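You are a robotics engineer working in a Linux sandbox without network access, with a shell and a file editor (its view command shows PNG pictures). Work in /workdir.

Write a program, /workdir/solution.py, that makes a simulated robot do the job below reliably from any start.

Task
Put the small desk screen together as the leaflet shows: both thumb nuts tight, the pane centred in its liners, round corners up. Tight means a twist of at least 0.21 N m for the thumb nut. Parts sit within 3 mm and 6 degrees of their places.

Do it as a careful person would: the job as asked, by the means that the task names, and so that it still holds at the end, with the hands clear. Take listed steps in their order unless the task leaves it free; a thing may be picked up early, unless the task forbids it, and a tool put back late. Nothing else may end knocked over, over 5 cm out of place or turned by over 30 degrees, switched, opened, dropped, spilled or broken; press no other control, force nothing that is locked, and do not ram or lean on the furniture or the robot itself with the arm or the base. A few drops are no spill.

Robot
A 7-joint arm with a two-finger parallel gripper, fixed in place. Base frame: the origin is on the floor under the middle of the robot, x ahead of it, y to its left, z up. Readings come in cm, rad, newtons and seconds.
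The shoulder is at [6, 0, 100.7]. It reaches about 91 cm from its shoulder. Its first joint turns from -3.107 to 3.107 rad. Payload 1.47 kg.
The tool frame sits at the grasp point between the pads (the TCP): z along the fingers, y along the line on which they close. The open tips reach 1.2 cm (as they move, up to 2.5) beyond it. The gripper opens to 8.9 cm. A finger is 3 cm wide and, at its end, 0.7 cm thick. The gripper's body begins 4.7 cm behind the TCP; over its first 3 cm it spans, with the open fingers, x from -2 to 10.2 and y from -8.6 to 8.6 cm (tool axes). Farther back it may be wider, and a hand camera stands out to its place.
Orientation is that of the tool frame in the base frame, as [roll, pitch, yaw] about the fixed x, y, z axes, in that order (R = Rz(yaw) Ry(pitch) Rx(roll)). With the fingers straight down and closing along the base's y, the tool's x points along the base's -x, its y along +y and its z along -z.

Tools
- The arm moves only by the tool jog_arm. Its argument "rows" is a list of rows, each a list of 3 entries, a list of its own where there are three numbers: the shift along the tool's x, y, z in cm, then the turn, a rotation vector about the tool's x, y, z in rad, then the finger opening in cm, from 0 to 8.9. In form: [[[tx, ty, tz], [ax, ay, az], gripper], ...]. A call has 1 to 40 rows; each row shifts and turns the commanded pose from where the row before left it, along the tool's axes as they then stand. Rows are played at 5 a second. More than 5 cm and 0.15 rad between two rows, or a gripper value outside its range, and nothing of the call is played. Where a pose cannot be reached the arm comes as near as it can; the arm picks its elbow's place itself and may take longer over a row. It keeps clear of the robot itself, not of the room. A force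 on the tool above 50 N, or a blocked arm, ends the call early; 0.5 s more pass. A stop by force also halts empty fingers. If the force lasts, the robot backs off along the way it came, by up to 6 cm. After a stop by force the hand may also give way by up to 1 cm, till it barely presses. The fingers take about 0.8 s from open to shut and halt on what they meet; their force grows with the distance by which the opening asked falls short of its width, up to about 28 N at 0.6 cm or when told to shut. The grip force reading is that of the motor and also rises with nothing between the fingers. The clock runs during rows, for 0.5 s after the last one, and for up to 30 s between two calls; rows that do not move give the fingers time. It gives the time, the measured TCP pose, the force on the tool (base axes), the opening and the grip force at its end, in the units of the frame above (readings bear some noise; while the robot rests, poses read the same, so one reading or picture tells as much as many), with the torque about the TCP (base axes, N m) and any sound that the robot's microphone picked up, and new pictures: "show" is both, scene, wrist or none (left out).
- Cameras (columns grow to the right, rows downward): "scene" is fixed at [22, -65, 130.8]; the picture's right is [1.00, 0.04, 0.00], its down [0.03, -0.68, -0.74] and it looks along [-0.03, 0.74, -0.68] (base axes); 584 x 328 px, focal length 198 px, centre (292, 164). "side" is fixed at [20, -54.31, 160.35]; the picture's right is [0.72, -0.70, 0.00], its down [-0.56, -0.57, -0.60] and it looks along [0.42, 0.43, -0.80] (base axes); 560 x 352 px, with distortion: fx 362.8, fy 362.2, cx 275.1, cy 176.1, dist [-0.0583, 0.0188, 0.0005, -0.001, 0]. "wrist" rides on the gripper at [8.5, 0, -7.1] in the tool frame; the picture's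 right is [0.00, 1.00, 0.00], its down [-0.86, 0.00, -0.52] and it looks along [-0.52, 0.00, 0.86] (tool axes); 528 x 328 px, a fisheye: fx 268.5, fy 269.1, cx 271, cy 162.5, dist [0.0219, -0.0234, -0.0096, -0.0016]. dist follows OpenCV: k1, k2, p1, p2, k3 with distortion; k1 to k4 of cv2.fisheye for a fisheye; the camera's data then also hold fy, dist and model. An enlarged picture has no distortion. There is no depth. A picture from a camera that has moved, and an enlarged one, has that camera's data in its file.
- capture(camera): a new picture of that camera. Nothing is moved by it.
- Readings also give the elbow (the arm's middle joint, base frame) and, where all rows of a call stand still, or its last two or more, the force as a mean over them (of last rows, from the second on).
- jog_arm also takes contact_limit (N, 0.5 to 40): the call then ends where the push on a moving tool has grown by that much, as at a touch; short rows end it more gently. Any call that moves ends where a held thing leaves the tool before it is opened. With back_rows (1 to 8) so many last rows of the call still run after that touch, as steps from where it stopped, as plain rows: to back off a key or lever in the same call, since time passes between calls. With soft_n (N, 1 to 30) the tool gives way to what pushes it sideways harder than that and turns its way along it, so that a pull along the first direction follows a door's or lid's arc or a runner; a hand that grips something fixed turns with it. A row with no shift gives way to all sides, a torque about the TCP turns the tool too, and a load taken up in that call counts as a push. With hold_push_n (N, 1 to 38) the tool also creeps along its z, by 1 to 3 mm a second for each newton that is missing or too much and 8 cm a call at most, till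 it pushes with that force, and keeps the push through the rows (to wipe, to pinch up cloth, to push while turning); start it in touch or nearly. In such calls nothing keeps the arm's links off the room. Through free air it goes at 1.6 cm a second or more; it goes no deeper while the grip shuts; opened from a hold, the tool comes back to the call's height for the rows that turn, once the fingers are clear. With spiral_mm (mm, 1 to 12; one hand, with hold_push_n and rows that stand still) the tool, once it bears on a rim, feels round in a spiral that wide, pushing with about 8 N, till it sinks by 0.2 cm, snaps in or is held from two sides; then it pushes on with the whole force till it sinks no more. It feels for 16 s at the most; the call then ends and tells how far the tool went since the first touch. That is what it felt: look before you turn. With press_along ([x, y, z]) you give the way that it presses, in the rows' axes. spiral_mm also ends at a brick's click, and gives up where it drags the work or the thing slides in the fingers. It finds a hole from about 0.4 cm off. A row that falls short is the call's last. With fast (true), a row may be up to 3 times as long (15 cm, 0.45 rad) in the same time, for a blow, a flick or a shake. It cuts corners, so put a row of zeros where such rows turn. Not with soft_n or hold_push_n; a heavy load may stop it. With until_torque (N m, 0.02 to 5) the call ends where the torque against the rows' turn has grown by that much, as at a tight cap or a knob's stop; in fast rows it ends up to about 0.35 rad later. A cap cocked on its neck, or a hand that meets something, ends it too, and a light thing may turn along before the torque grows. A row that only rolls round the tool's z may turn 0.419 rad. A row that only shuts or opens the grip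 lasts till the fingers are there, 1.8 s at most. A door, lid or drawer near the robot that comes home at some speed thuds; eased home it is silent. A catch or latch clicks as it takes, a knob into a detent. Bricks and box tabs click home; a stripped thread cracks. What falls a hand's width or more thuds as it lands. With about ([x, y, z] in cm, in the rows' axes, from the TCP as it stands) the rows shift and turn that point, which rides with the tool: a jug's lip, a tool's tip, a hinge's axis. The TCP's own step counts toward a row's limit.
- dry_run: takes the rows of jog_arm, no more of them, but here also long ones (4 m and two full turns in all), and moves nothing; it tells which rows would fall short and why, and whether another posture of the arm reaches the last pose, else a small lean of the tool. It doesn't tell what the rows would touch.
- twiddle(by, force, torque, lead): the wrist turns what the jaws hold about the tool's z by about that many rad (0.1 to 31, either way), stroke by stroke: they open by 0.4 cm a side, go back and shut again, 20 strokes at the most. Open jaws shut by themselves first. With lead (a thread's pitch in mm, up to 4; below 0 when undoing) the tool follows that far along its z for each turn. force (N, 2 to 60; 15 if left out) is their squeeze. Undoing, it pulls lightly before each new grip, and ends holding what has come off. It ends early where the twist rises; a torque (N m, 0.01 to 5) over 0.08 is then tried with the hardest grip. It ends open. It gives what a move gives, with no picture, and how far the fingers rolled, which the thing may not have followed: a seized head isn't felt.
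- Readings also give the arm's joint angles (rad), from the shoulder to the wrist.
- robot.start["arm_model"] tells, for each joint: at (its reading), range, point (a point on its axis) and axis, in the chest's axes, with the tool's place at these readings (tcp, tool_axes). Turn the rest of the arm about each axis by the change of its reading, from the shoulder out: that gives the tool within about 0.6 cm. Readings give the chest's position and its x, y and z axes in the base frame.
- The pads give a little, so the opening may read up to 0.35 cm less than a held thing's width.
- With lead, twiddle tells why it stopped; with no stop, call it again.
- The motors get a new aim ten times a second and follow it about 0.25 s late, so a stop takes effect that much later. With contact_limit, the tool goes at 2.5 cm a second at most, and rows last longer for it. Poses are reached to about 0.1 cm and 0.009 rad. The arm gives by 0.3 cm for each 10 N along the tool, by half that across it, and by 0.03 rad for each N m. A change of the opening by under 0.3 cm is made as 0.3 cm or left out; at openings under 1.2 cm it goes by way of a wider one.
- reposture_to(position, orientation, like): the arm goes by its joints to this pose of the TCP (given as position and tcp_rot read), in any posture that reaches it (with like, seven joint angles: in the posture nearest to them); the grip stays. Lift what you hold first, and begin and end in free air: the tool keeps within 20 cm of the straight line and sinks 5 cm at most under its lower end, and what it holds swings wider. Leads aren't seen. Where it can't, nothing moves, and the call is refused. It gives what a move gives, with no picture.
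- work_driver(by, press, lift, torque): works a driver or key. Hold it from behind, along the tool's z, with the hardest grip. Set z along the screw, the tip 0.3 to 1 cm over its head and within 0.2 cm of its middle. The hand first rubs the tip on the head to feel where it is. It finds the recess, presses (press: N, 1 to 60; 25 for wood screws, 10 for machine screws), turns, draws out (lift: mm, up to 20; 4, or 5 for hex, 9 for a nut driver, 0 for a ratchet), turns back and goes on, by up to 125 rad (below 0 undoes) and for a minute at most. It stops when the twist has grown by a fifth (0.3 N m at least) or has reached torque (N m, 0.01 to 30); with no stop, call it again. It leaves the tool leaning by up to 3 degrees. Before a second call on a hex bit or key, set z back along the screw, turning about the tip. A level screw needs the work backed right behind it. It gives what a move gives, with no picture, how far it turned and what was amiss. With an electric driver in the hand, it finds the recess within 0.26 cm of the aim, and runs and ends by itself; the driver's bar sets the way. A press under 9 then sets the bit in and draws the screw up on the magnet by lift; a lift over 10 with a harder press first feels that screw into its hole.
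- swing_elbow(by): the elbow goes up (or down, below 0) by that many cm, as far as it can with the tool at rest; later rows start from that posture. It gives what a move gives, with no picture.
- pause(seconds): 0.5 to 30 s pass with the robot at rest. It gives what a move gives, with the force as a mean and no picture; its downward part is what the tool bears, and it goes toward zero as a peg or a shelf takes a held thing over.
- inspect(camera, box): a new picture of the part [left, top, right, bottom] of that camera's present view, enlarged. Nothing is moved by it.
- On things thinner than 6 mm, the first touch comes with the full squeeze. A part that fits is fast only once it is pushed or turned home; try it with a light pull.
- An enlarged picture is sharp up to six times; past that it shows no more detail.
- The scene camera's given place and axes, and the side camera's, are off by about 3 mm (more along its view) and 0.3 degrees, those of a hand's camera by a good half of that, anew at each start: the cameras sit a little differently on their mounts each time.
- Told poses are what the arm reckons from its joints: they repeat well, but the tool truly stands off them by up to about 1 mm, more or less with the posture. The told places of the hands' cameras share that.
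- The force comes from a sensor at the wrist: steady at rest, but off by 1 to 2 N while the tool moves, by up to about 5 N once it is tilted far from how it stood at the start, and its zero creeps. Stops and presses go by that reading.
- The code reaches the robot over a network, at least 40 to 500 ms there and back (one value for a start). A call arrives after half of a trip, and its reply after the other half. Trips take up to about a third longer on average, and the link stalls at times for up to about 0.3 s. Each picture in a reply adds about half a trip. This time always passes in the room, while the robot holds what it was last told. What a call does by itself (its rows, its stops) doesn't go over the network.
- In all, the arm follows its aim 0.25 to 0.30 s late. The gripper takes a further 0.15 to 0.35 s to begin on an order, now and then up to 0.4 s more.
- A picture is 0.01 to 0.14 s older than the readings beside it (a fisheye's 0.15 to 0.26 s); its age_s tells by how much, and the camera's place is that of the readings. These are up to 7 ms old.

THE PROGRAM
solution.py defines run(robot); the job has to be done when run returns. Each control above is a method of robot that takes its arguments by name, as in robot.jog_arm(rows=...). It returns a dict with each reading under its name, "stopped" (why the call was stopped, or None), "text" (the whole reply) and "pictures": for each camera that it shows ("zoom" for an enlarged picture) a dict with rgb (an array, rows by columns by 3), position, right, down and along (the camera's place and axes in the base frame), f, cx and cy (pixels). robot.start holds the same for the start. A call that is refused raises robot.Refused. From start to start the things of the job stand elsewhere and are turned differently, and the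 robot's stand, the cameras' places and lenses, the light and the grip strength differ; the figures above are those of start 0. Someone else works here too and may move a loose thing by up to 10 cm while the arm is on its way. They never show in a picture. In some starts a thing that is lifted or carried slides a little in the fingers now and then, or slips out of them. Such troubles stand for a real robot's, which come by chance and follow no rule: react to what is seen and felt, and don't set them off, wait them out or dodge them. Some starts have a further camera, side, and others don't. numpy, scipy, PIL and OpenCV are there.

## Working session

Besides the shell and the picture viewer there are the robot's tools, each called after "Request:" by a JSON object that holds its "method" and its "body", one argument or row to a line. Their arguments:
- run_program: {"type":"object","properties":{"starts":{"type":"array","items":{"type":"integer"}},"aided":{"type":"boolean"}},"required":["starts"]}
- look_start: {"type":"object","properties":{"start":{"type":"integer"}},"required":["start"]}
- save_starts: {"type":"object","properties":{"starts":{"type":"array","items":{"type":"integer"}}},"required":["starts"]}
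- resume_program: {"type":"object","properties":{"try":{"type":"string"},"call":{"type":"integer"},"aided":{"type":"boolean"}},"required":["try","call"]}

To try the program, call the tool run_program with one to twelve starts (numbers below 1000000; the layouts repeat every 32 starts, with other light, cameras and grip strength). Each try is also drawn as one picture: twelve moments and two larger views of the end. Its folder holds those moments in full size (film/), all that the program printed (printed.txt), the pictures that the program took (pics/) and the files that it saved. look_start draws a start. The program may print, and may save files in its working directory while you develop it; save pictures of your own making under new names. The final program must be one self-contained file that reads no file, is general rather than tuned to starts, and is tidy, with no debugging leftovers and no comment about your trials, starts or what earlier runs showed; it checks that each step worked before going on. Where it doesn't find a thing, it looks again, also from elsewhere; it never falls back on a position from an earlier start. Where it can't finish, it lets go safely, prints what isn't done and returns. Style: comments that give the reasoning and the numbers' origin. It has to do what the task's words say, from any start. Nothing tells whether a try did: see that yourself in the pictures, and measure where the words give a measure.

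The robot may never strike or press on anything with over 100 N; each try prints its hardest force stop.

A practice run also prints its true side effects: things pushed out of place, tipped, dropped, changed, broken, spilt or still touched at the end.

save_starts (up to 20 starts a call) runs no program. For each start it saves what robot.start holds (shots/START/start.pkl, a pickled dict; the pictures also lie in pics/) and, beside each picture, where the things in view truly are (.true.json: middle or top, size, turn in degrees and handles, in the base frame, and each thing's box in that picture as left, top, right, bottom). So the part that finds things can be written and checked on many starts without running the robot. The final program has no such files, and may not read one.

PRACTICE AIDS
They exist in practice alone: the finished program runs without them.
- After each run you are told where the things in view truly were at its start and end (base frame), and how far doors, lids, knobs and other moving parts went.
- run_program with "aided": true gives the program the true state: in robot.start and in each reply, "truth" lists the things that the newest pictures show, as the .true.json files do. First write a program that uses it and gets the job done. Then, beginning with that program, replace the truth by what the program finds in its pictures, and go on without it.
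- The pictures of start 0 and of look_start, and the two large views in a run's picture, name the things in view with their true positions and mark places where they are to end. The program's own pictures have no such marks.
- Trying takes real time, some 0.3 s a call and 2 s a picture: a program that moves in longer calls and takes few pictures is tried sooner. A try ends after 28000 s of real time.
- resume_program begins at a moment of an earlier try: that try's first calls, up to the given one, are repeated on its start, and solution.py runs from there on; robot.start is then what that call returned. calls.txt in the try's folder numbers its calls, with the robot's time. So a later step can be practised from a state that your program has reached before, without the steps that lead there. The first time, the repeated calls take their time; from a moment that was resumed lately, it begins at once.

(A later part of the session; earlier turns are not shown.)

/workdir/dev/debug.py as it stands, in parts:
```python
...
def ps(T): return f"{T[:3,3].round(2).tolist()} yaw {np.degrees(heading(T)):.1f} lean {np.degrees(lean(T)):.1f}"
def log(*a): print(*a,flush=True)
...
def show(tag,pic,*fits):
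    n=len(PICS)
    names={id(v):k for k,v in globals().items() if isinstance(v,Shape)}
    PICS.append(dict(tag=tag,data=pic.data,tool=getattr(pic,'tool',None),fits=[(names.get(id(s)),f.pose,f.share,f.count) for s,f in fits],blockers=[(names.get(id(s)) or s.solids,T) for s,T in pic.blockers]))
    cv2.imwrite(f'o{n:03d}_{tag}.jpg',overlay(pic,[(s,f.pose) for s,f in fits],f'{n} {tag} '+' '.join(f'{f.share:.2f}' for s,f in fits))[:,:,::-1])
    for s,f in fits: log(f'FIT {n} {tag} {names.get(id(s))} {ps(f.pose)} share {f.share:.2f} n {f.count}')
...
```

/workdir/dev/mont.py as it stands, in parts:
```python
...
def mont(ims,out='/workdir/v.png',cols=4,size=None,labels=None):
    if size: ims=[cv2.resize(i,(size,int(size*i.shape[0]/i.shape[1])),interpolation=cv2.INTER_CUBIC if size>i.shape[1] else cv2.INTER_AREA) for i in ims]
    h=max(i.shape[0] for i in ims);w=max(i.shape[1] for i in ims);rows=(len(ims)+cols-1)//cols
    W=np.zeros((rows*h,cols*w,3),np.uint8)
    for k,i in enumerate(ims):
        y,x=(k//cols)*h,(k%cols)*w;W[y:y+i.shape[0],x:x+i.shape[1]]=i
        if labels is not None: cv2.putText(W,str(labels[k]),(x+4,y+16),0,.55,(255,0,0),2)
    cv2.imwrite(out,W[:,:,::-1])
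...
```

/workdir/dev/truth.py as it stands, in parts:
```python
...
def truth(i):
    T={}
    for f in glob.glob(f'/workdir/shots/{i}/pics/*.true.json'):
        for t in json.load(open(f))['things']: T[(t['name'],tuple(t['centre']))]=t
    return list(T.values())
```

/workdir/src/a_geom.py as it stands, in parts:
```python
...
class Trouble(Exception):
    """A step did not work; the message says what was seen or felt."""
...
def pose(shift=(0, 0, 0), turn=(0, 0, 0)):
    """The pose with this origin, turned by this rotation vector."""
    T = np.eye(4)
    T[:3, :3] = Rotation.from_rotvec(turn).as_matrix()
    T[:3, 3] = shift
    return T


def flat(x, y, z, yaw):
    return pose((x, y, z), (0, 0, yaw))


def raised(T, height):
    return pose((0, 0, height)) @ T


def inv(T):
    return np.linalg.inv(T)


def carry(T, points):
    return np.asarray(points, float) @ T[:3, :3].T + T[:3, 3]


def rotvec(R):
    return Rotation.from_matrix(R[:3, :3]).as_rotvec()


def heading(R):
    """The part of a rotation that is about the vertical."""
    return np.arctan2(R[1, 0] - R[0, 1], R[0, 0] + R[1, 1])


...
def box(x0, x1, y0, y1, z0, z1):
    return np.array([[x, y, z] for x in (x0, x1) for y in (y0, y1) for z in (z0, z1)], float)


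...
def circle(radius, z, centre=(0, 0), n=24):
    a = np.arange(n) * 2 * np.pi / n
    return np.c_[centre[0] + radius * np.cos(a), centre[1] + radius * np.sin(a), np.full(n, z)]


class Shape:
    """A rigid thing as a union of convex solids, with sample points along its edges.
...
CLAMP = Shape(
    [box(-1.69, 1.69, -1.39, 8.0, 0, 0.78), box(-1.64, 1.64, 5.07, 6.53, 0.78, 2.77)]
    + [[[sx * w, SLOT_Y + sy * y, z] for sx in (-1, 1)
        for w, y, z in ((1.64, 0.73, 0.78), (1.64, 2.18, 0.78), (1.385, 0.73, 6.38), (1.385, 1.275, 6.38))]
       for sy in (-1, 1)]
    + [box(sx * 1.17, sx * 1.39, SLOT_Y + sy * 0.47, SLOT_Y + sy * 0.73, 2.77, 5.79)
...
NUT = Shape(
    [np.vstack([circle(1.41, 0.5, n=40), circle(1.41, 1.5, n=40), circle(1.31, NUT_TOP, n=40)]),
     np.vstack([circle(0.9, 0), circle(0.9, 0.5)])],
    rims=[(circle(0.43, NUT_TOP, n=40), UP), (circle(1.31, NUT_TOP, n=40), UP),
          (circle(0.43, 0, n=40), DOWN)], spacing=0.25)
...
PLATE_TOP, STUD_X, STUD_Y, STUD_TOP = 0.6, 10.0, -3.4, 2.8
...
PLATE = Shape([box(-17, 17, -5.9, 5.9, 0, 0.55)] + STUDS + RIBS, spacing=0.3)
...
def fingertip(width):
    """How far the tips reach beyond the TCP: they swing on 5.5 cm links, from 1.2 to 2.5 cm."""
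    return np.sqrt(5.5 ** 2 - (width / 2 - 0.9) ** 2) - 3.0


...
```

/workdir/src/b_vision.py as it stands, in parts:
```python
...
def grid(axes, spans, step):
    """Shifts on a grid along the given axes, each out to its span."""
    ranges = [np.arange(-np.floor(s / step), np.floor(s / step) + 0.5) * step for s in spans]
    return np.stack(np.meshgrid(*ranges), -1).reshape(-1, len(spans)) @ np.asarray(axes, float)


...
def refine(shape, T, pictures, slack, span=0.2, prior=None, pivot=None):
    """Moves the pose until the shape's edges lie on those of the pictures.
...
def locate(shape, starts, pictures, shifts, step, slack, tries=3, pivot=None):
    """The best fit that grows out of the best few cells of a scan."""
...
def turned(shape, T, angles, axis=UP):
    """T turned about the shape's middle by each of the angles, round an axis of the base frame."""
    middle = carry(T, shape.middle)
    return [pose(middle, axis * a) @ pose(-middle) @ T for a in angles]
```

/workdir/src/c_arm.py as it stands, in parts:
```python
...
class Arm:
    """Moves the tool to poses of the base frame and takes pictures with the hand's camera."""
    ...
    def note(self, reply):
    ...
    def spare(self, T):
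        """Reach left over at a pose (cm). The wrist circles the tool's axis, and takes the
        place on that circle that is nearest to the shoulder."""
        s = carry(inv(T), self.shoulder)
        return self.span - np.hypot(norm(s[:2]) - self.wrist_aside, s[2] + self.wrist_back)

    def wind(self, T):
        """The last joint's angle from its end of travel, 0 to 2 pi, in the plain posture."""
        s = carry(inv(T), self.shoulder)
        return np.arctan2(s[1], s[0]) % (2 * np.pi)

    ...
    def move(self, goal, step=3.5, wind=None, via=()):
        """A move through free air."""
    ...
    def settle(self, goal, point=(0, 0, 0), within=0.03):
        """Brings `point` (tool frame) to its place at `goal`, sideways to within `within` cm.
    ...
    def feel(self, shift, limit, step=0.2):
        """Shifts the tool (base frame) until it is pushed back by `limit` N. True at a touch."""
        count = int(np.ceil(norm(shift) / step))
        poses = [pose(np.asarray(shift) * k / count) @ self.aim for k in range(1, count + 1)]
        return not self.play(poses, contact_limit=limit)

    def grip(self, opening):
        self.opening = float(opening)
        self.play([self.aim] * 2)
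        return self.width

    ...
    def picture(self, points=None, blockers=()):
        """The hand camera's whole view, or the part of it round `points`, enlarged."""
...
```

```bash
cd /workdir; python3 -c "
import pickle,numpy as np
from dev.mont import mont
P=pickle.load(open('runs/005_start0/P.pkl','rb'))
print([(i,p['tag']) for i,p in enumerate(P)])
I=[0,1,2,3,12,13,24,25,36,37,44,45]
mont([P[k]['rgb'] for k in I],labels=I,cols=4,size=400)
"; ls runs/003_start0 runs/003_start0/pics | head -50
```

```text
[(0, 'clamp'), (1, 'top'), (2, 'liner'), (3, 'nut'), (4, 'clamp'), (5, 'top'), (6, 'liner'), (7, 'nut'), (8, 'clamp'), (9, 'top'), (10, 'liner'), (11, 'nut'), (12, 'clamp'), (13, 'top'), (14, 'liner'), (15, 'nut'), (16, 'clamp'), (17, 'top'), (18, 'liner'), (19, 'nut'), (20, 'clamp'), (21, 'top'), (22, 'liner'), (23, 'nut'), (24, 'clamp'), (25, 'top'), (26, 'liner'), (27, 'nut'), (28, 'clamp'), (29, 'top'), (30, 'liner'), (31, 'nut'), (32, 'clamp'), (33, 'top'), (34, 'liner'), (35, 'nut'), (36, 'plate'), (37, 'stud'), (38, 'plate'), (39, 'stud'), (40, 'plate'), (41, 'stud'), (42, 'plate'), (43, 'stud'), (44, 'pane'), (45, 'paneA'), (46, 'paneB'), (47, 'stand'), (48, 'fing'), (49, 'fing'), (50, 'fing'), (51, 'fing'), (52, 'fing')]
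runs/003_start0:
P.pkl
calls.txt
film
film.png
pics
printed.txt
solution.py

runs/003_start0/pics:
000_scene.json
000_scene.png
000_side.json
000_side.png
000_wrist.json
000_wrist.png
003_wrist.json
003_wrist.png
004_zoom.json
004_zoom.png
007_wrist.json
007_wrist.png
008_zoom.json
008_zoom.png
009_zoom.json
009_zoom.png
010_zoom.json
010_zoom.png
011_zoom.json
011_zoom.png
012_zoom.json
012_zoom.png
014_wrist.json
014_wrist.png
015_zoom.json
015_zoom.png
018_wrist.json
018_wrist.png
019_zoom.json
019_zoom.png
021_wrist.json
021_wrist.png
022_zoom.json
022_zoom.png
```

View /workdir/v.png

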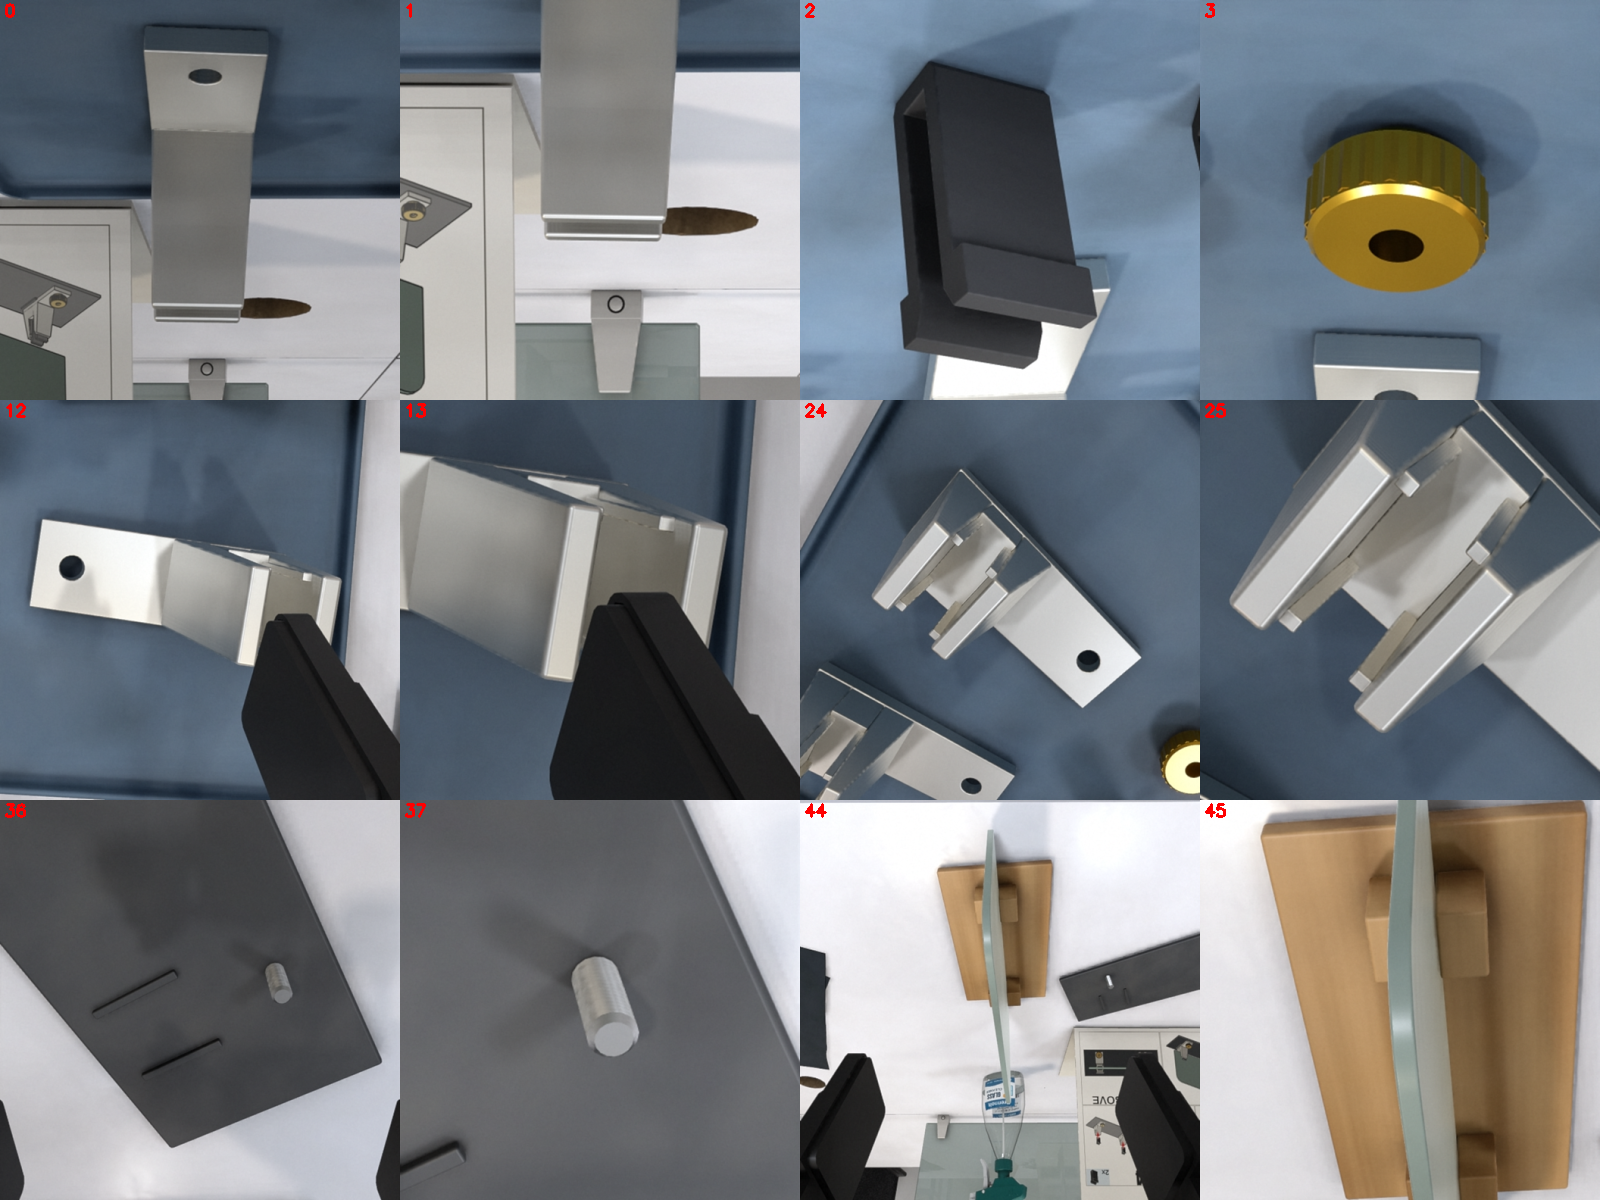

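```bash
cd /workdir; cat > t.py <<'E'
from dev.truth import truth
import numpy as np
for i in range(32):
    T=truth(i)
    g=lambda n:[t for t in T if t['name']==n]
    p=g('screen foot plate')[0];pa=g('frosted pane');tr=g('parts tray');lf=g('leaflet')
    f=lambda t:f"{t['centre'][0]:.0f},{t['centre'][1]:.0f}@{t['yaw']:.0f}"
    print(i,'plate',f(p),'pane',[f(x) for x in pa],'tray',[f(x) for x in tr],'clamps',[f(x) for x in g('screen clamp')],'leaf',[f(x) for x in lf],sorted(set(t['name'] for t in T)-{'screen foot plate','frosted pane','parts tray','screen clamp','leaflet','clamp liner','thumb nut','pane stand'}))
E
python3 t.py
```

```text
0 plate 67,-22@-65 pane ['62,-48@4'] tray ['68,14@-90'] clamps ['72,20@-84', '72,11@-95'] leaf [] []
1 plate 70,-16@77 pane ['62,-47@0'] tray [] clamps ['68,26@-83', '68,17@-94'] leaf [] []
2 plate 59,-11@-81 pane ['61,-40@-1'] tray ['63,26@-89'] clamps ['66,32@-83', '66,22@-94'] leaf [] []
3 plate 66,-14@115 pane ['69,-48@-22'] tray [] clamps ['68,26@-81', '69,17@-92'] leaf [] []
4 plate 63,-10@-117 pane ['69,-44@8'] tray [] clamps ['70,32@-81', '71,23@-92'] leaf [] []
5 plate 65,-10@-89 pane ['60,-40@16'] tray ['59,25@-78'] clamps ['61,32@-72', '63,23@-83'] leaf [] []
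6 plate 58,-18@-86 pane ['50,-46@-1'] tray [] clamps ['59,20@-82', '59,11@-93'] leaf ['82,-18@-85'] []
7 plate 59,-9@90 pane ['58,-37@5'] tray ['60,26@-91'] clamps ['64,32@-85', '64,23@-96'] leaf [] []
8 plate 58,-23@-135 pane ['61,-50@-6'] tray [] clamps ['60,19@-62', '63,11@-73'] leaf [] []
9 plate 69,-16@-105 pane ['62,-47@-16'] tray ['66,20@-90'] clamps ['69,25@-84', '69,16@-95'] leaf [] []
10 plate 60,-9@-128 pane ['59,-42@-8'] tray [] clamps ['65,31@-82', '65,22@-93'] leaf [] []
11 plate 62,-12@-74 pane ['56,-42@17'] tray [] clamps ['64,26@-84', '64,17@-95'] leaf [] []
12 plate 69,-15@-98 pane ['59,-46@-2'] tray ['68,20@-89'] clamps ['72,26@-83', '72,17@-94'] leaf [] []
13 plate 60,-7@123 pane ['59,-39@13'] tray ['60,26@-92'] clamps ['63,32@-86', '63,22@-97'] leaf [] []
14 plate 61,-3@-70 pane ['56,-37@-6'] tray ['63,30@-89'] clamps ['66,36@-83', '66,27@-94'] leaf [] []
15 plate 65,-6@69 pane ['58,-34@-2'] tray [] clamps ['70,34@-85', '70,26@-96'] leaf [] []
16 plate 71,-11@82 pane ['68,-41@28'] tray [] clamps ['69,32@-72', '71,23@-83'] leaf [] []
17 plate 66,-3@-88 pane ['64,-33@16'] tray [] clamps ['69,40@-79', '70,31@-90'] leaf [] []
18 plate 62,1@-92 pane ['61,-31@19'] tray [] clamps ['67,39@-85', '66,30@-96'] leaf [] []
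19 plate 64,-12@-129 pane ['66,-43@16'] tray ['65,25@-77'] clamps ['67,32@-71', '69,23@-82'] leaf [] []
20 plate 70,-20@79 pane ['72,-50@-19'] tray ['70,17@-89'] clamps ['73,23@-83', '74,14@-94'] leaf [] []
21 plate 66,-4@-86 pane ['67,-34@11'] tray [] clamps ['70,36@-82', '70,27@-93'] leaf [] []
22 plate 64,-10@125 pane ['63,-39@18'] tray ['67,25@-89'] clamps ['71,30@-83', '71,21@-94'] leaf [] []
23 plate 70,-5@-101 pane ['66,-38@19'] tray [] clamps ['70,36@-87', '70,27@-98'] leaf [] []
24 plate 54,-4@-96 pane ['56,-36@9'] tray [] clamps ['60,38@-84', '60,29@-95'] leaf [] []
25 plate 64,-3@115 pane ['64,-29@0'] tray ['66,31@-83'] clamps ['68,38@-77', '70,29@-88'] leaf [] []
26 plate 55,-21@78 pane ['52,-53@10'] tray [] clamps ['59,21@-85', '59,12@-96'] leaf [] []
27 plate 65,-6@-89 pane ['60,-39@-18'] tray [] clamps ['65,31@-82', '66,22@-93'] leaf [] []
28 plate 71,-12@92 pane ['60,-39@3'] tray [] clamps ['68,30@-86', '68,22@-97'] leaf [] []
29 plate 59,-1@-119 pane ['60,-33@-14'] tray ['61,32@-76'] clamps ['63,39@-70', '65,30@-81'] leaf ['87,8@-89'] []
30 plate 59,-4@-52 pane ['58,-37@-19'] tray ['61,30@-89'] clamps ['64,36@-83', '64,27@-94'] leaf [] []
31 plate 62,-8@-76 pane ['57,-41@-4'] tray ['61,25@-91'] clamps ['65,30@-85', '64,22@-96'] leaf [] []
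```

```bash
cd /workdir; cat > build.sh <<'E'
#!/bin/sh
# usage: build.sh job-file [dev]
cd /workdir
cat src/a_geom.py src/b_vision.py src/c_arm.py > lib.py
cat lib.py "$@" > solution.py
python3 -m py_compile solution.py && wc -l solution.py
E
chmod +x build.sh
cat > dev/exp1.py <<'E'

def grasp(tips, side, width, tilt=0.0):
    T = pose(tips, (0, 0, side)) @ pose(turn=(np.pi, 0, 0)) @ pose(turn=(0, -tilt, 0))
    return T @ pose((0, 0, -fingertip(width)))

def bounds(shape, T, margin=1.0):
    lo, hi = shape.corners.min(0) - margin, shape.corners.max(0) + margin
    return carry(T, box(lo[0], hi[0], lo[1], hi[1], lo[2] + margin, hi[2]))

ON_DESK = (1, 1, .2, .004, .004, .2)
IN_HAND = (.02, .3, .3, .1, .01, .01)
XY = np.eye(3)[:2]

def truths(robot):
    out = {}
    for t in robot.start['truth']:
        yaw = np.radians(t['yaw']); c = np.array(t['centre'], float); z = t['foot_top_z'][0]
        T = flat(c[0], c[1], z, yaw)
        if t['name'] == 'screen clamp': T = T @ pose((0, -3.3, 0))
        out.setdefault(t['name'], []).append(T)
    return out

def look(arm, shape, T, tag, span=1.0, slack=ON_DESK, yaws=(0,), pics=(), blockers=(), margin=1.0):
    pic = arm.picture(bounds(shape, T, margin), blockers)
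    fit = locate(shape, turned(shape, T, yaws), [*pics, pic], grid(XY, (span, span), 0.2), 0.2, slack)
    show(tag, pic, (shape, fit))
    return fit, pic

def high(arm, T, z=96):
    return raised(T, max(0, z - T[2, 3]))

def travel(arm, goal, z=92):
    arm.move(goal, via=[high(arm, arm.aim, z), high(arm, goal, z)])

def in_hand(arm, shape, G, tag, slack):
    T = arm.tool @ inv(G)
    pic = arm.picture(bounds(shape, T, .5))
    fit = locate(shape, [T], [pic], grid(arm.tool[:3, [0, 2]].T, (.6, .4), 0.1), 0.1, slack)
    show(tag, pic, (shape, fit))
    new = inv(fit.pose) @ pic.tool
    d = inv(G) @ new
    log('in hand change', d[:3, 3], np.degrees(rotvec(d)))
    return new

def pick(arm, shape, T, G, opening, clear, slack, tag):
    arm.opening = opening
    travel(arm, raised(T @ G, clear))
    fit, pic = look(arm, shape, T, tag, yaws=(0,) if shape is NUT else (-.1, 0, .1), slack=ON_DESK if shape is not NUT else (1, 1, .2, .004, .004, .001))
    log('vs seed', (inv(T) @ fit.pose)[:3, 3])
    T = fit.pose
    arm.move(raised(T @ G, clear))
    if arm.feel((0, 0, -clear), 10, 0.5): raise Trouble('touch on way down')
    arm.settle(T @ G, within=.05)
    arm.grip(0)
    G = in_hand(arm, shape, inv(T) @ arm.tool, tag + '_down', slack)
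    arm.move(raised(arm.aim, 9))
    arm.note(arm.robot.pause(seconds=.6))
    return in_hand(arm, shape, G, tag + '_up', slack)

def two_views(arm, shape, T, points, hover, held, G, tag, slack, aside=3.5, pivot=None):
    pics = []
    for s in (1, -1):
        arm.move(hover @ pose((0, s * aside, 0)))
        pics.append(arm.picture(points, [(held, arm.tool @ inv(G))]))
    fit = locate(shape, [T], pics, grid(XY, (.6, .6), 0.15), 0.15, slack, pivot=pivot)
    for p in pics:
        show(tag, p, (shape, fit))
        one = refine(shape, fit.pose, [p], slack, .1, pivot=pivot)
        log('   single view differs', (inv(fit.pose) @ one.pose)[:3, 3], one.share)
    return fit

def run(robot):
    arm = Arm(robot)
    tr = truths(robot)
    plate = tr['screen foot plate'][0]
    G = grasp((0, 5.7, 1.3), -np.pi / 2, 3.3)
    seats = [flat(s * STUD_X, STUD_Y, PLATE_TOP, 0) for s in (-1, 1)]
    clamps = []
    for T, seat in zip(tr['screen clamp'], seats):
        g = pick(arm, CLAMP, T, G, 5.4, 6, IN_HAND, 'clamp')
        hover = raised(plate @ seat @ g, 3.5)
        travel(arm, hover @ pose((0, 3.5, 0)))
        g = in_hand(arm, CLAMP, g, 'clamp_hover', IN_HAND)
        fit = two_views(arm, PLATE, plate, carry(plate @ seat, box(-4, 4, -3, 9, 0, 3)), hover, CLAMP, g, 'plate', (1, 1, .3, .004, .004, .1), pivot=seat[:3, 3] + (0, 0, 2))
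        log('vs seed', (inv(plate) @ fit.pose)[:3, 3])
        plate = fit.pose
        goal = plate @ seat @ g
        arm.move(hover)
        arm.settle(raised(goal, 2.7), inv(g)[:3, 3])
        touch = arm.feel((0, 0, -3.3), 4)
        log('TOUCH', touch, 'left', arm.tool[2, 3] - goal[2, 3])
        in_hand(arm, CLAMP, g, 'clamp_set', IN_HAND)
        arm.grip(5.0)
        arm.move(raised(arm.aim, 6.5))
        fit, pic = look(arm, CLAMP, plate @ seat, 'placed')
        log('placed vs seat', ps(inv(plate @ seat) @ fit.pose))
        clamps.append(fit.pose)
    G = grasp((0, 0, .45), -np.pi / 2, 2.8)
    for T, C in zip(tr['thumb nut'], clamps):
        T = flat(*T[:3, 3], heading(tr['screen clamp'][0]))
        g = pick(arm, NUT, T, G, 4.0, 3.5, (.02, .3, .2, .05, .01, .001), 'nut')
        top = C @ pose((0, 0, STUD_TOP - PLATE_TOP))
        hover = raised(top @ g, 1.2)
        travel(arm, hover @ pose((1, 3, 0)))
        g = in_hand(arm, NUT, g, 'nut_hover', (.02, .3, .2, .05, .01, .001))
        pin = Shape([np.vstack([circle(.4, .78), circle(.4, 2.03), circle(.3, 2.2)])])
        fit = two_views(arm, pin, C, carry(C, box(-2, 2, -2, 2, 0, 2.5)), hover @ pose((1, 0, 0)), NUT, g, 'pin', (1, 1, .3, .004, .004, .001), aside=3)
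        log('pin vs clamp', (inv(C) @ fit.pose)[:3, 3])
        top = fit.pose @ pose((0, 0, STUD_TOP - PLATE_TOP))
        goal = top @ g
        arm.move(hover)
        arm.settle(raised(goal, .5), inv(g)[:3, 3])
        touch = arm.feel((0, 0, -2.2), 3, .1)
        log('TOUCH', touch, 'left', arm.tool[2, 3] - goal[2, 3])
        in_hand(arm, NUT, g, 'nut_set', (.02, .3, .2, .05, .01, .001))
        for by in (1.0, 3.0, 31, 31, 31):
            r = arm.note(robot.twiddle(by=by, lead=1.25, torque=0.3))
            arm.aim = arm.tool.copy()
            log(r['text'].replace('\n', '; '))
            show('twiddled', arm.picture(carry(C, box(-2.5, 2.5, -2.5, 2.5, 0, 3.5))))
            if 'no stop' not in r['text'] and by > 5 and arm.tool[2,3] < goal[2,3]-1.2: break
        arm.opening = arm.width
        arm.move(raised(arm.aim, 8))
        return
E
./build.sh dev/exp1.py dev/debug.py
```

```text
708 solution.py
```

Request:
{"method": "run_program", "body": {
  "starts": [2],
  "aided": true
}}

```text
start 2: the program crashed; ended at 11 s after 6 calls; force stops 0; side effects: screen clamp0 is still touched; picture: runs/007_start2/film.png
truly, at the start (base frame, cm): screen foot plate middle [58.7, -11.1, 76.5], turned -81.0 degrees; screen clamp middle [66.1, 31.5, 78.6], turned -83.0 degrees; clamp liner middle [56.0, 33.6, 77.6], turned -77.0 degrees; screen clamp middle [66.2, 22.5, 78.6], turned -94.0 degrees; clamp liner middle [56.1, 28.6, 77.6], turned -109.0 degrees; frosted pane middle [61.2, -40.3, 84.7], turned -1.0 degrees; thumb nut middle [56.2, 23.1, 76.2], turned -89.0 degrees; thumb nut middle [56.3, 17.9, 76.2], turned -89.0 degrees; parts tray middle [62.7, 25.7, 75.5], turned -89.0 degrees
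truly, at the end (base frame, cm): screen foot plate middle [58.7, -11.1, 76.5], turned -81.0 degrees; screen clamp middle [66.0, 29.1, 78.6], turned -102.0 degrees; clamp liner middle [56.0, 33.6, 77.6], turned -77.0 degrees; screen clamp middle [66.2, 22.5, 78.6], turned -94.0 degrees; clamp liner middle [56.1, 28.6, 77.6], turned -109.0 degrees; frosted pane middle [61.2, -40.3, 84.7], turned -1.0 degrees; thumb nut middle [56.2, 23.1, 76.2], turned -89.0 degrees; thumb nut middle [56.3, 17.9, 76.2], turned -89.0 degrees; parts tray middle [62.7, 25.7, 75.5], turned -89.0 degrees; leaflet middle [87.0, -4.5, 88.3], turned -90.0 degrees; paper ball middle [73.0, 71.0, 76.6], turned -90.0 degrees
  #1 jog_ n=1  t=1.5 p=[43.8, 1.05, 107.38] F=[0.0, 0.0, 0.0] T=[0.01, 0.0, 0.01] w=5.4 g=0.0 q3,7=-0.9,-2.6 ['mean force: [0.01, -0.01, -0.02]']
  #2 jog_ n=13  t=6.2 p=[68.43, 31.76, 91.97] F=[0.1, -0.2, -0.2] T=[0.03, 0.03, 0.0] w=5.4 g=0.0 q3,7=-0.0,-2.8 
  #3 jog_ n=3  t=7.8 p=[68.44, 31.76, 85.17] F=[0.1, 0.2, 0.1] T=[-0.03, 0.02, 0.0] w=5.4 g=0.1 q3,7=-0.0,-2.8 
FIT 0 clamp CLAMP [62.62, 29.72, 75.19] yaw -77.4 lean 0.0 share 0.17 n 610
vs seed [ 1.34 -0.37 -0.21]
  #5 jog_ n=2  t=9.4 p=[68.14, 31.0, 84.99] F=[-0.1, -0.5, 0.7] T=[0.07, 0.0, -0.01] w=5.4 g=0.0 q3,7=0.0,-2.9 
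  #6 jog_ n=12 {'contact_limit': 10} t=11.2 p=[68.21, 31.01, 84.0] F=[-0.7, 0.6, 1.5] T=[-0.07, 0.03, -0.02] w=5.4 g=0.0 q3,7=0.0,-2.9 ["stopped in row 5: the force on the tool changed by as much as was asked; the commanded pose now lies on the row's line, as far along as the tool got"]
Traceback (most recent call last):
  File "solution.py", line 707, in run
    try: _run(Spy(robot))
         ~~~~^^^^^^^^^^^^
  File "solution.py", line 627, in run
    g = pick(arm, CLAMP, T, G, 5.4, 6, IN_HAND, 'clamp')
  File "solution.py", line 599, in pick
    if arm.feel((0, 0, -clear), 10, 0.5): raise Trouble('touch on way down')
                                          ^^^^^^^^^^^^^^^^^^^^^^^^^^^^^^^^^^
<run_path>.Trouble: touch on way down
```

View /workdir/runs/007_start2/film.png

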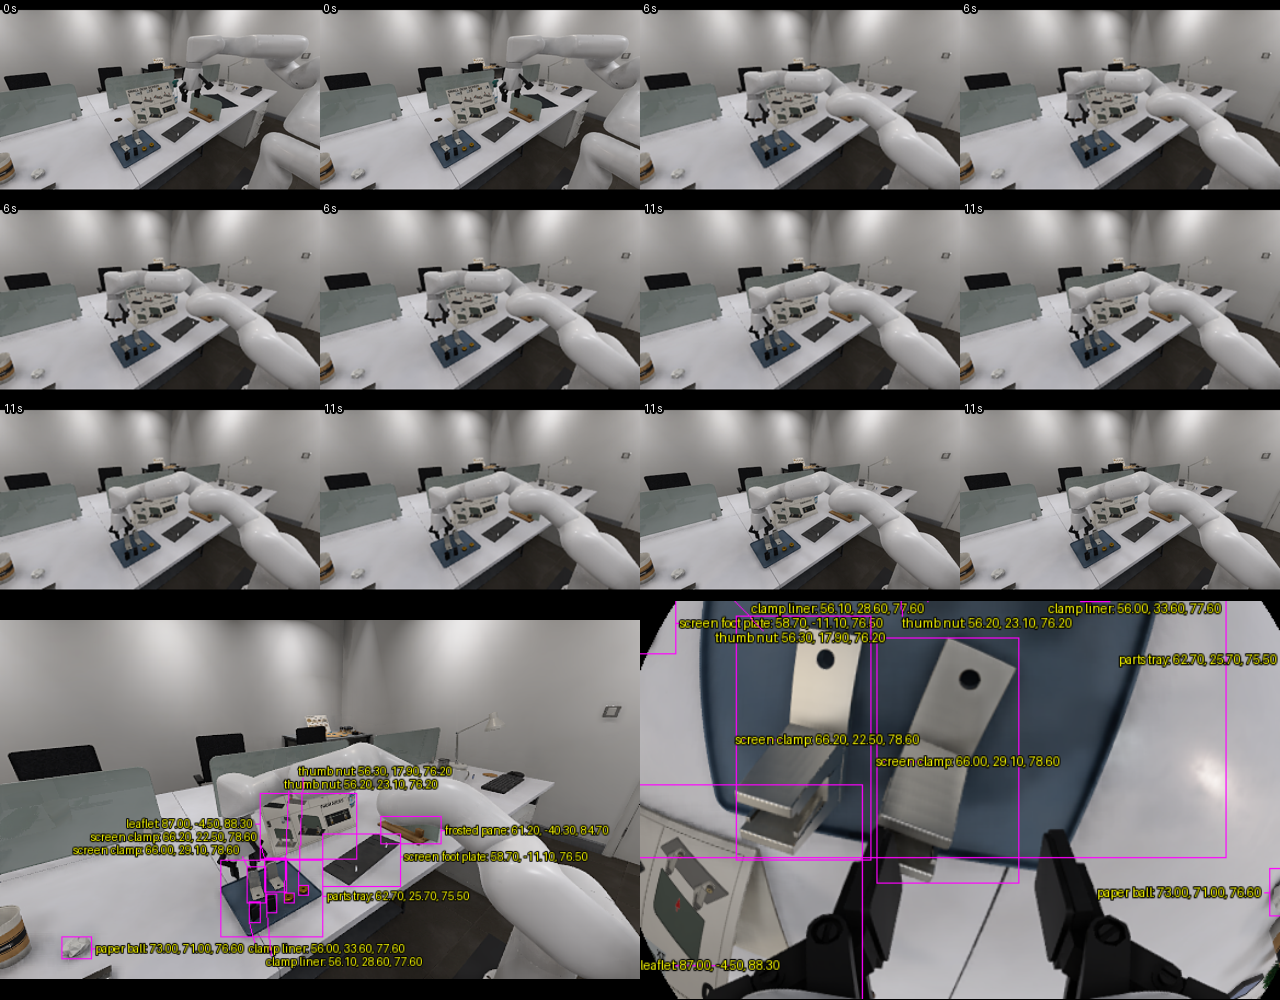

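```bash
cd /workdir; ls runs/007_start2 runs/007_start2/film; cat runs/007_start2/calls.txt | cut -c1-200
```

```text
runs/007_start2:
calls.txt
film
film.png
o000_clamp.jpg
pics
pics.pkl
printed.txt
solution.py

runs/007_start2/film:
00_0s.png
01_0s.png
02_6s.png
03_6s.png
04_6s.png
05_6s.png
06_11s.png
07_11s.png
08_11s.png
09_11s.png
10_11s.png
11_11s.png
1 1.5 s jog_arm
2 6.2 s jog_arm
3 7.8 s jog_arm
4 8.0 s inspect
5 9.4 s jog_arm
6 11.2 s jog_arm
```

```bash
cd /workdir; cat > dev/exp2.py <<'E'

def overhead(arm, x, y, z):
    cam = pose((x, y, z), (0, 0, np.arctan2(y, x - 6) - np.pi / 2)) @ pose(turn=(np.pi, 0, 0))
    return cam @ inv(arm.mount)

def run(robot):
    arm = Arm(robot)
    out = []
    def keep(tag, r, cam):
        out.append(dict(tag=tag, data=r['pictures'][cam], truth=r['truth'], tool=arm.tool.copy()))
    for y in (0, -32, 28):
        T = overhead(arm, 60 if y else 63, y, 115)
        log(ps(T), arm.spare(T), arm.wind(T))
        arm.move(T)
        keep('wide%d' % y, robot.capture(camera='wrist'), 'wrist')
        keep('big%d' % y, robot.inspect(camera='wrist', box=[107, 0, 435, 328]), 'zoom')
    c = np.mean([t['centre'] for t in out[-1]['truth'] if t['name'] in ('thumb nut', 'screen clamp', 'clamp liner')], 0)
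    arm.move(overhead(arm, c[0], c[1], 104))
    keep('tray', robot.inspect(camera='wrist', box=[121, 12, 421, 312]), 'zoom')
    pickle.dump(out, open('S.pkl', 'wb'))
E
./build.sh dev/exp2.py dev/debug.py; sed -i 's/^            if .position. in o and name not in/            if VERBOSE and "position" in o and name not in/; s/^PICS=\[\]/PICS=[];VERBOSE=globals().get("VERBOSE",True)/' dev/debug.py; sed -i '1a VERBOSE=False' dev/exp2.py; sed -i '/log(ps(T)/d' dev/exp2.py; ./build.sh dev/exp2.py dev/debug.py
```

```text
604 solution.py
604 solution.py
```

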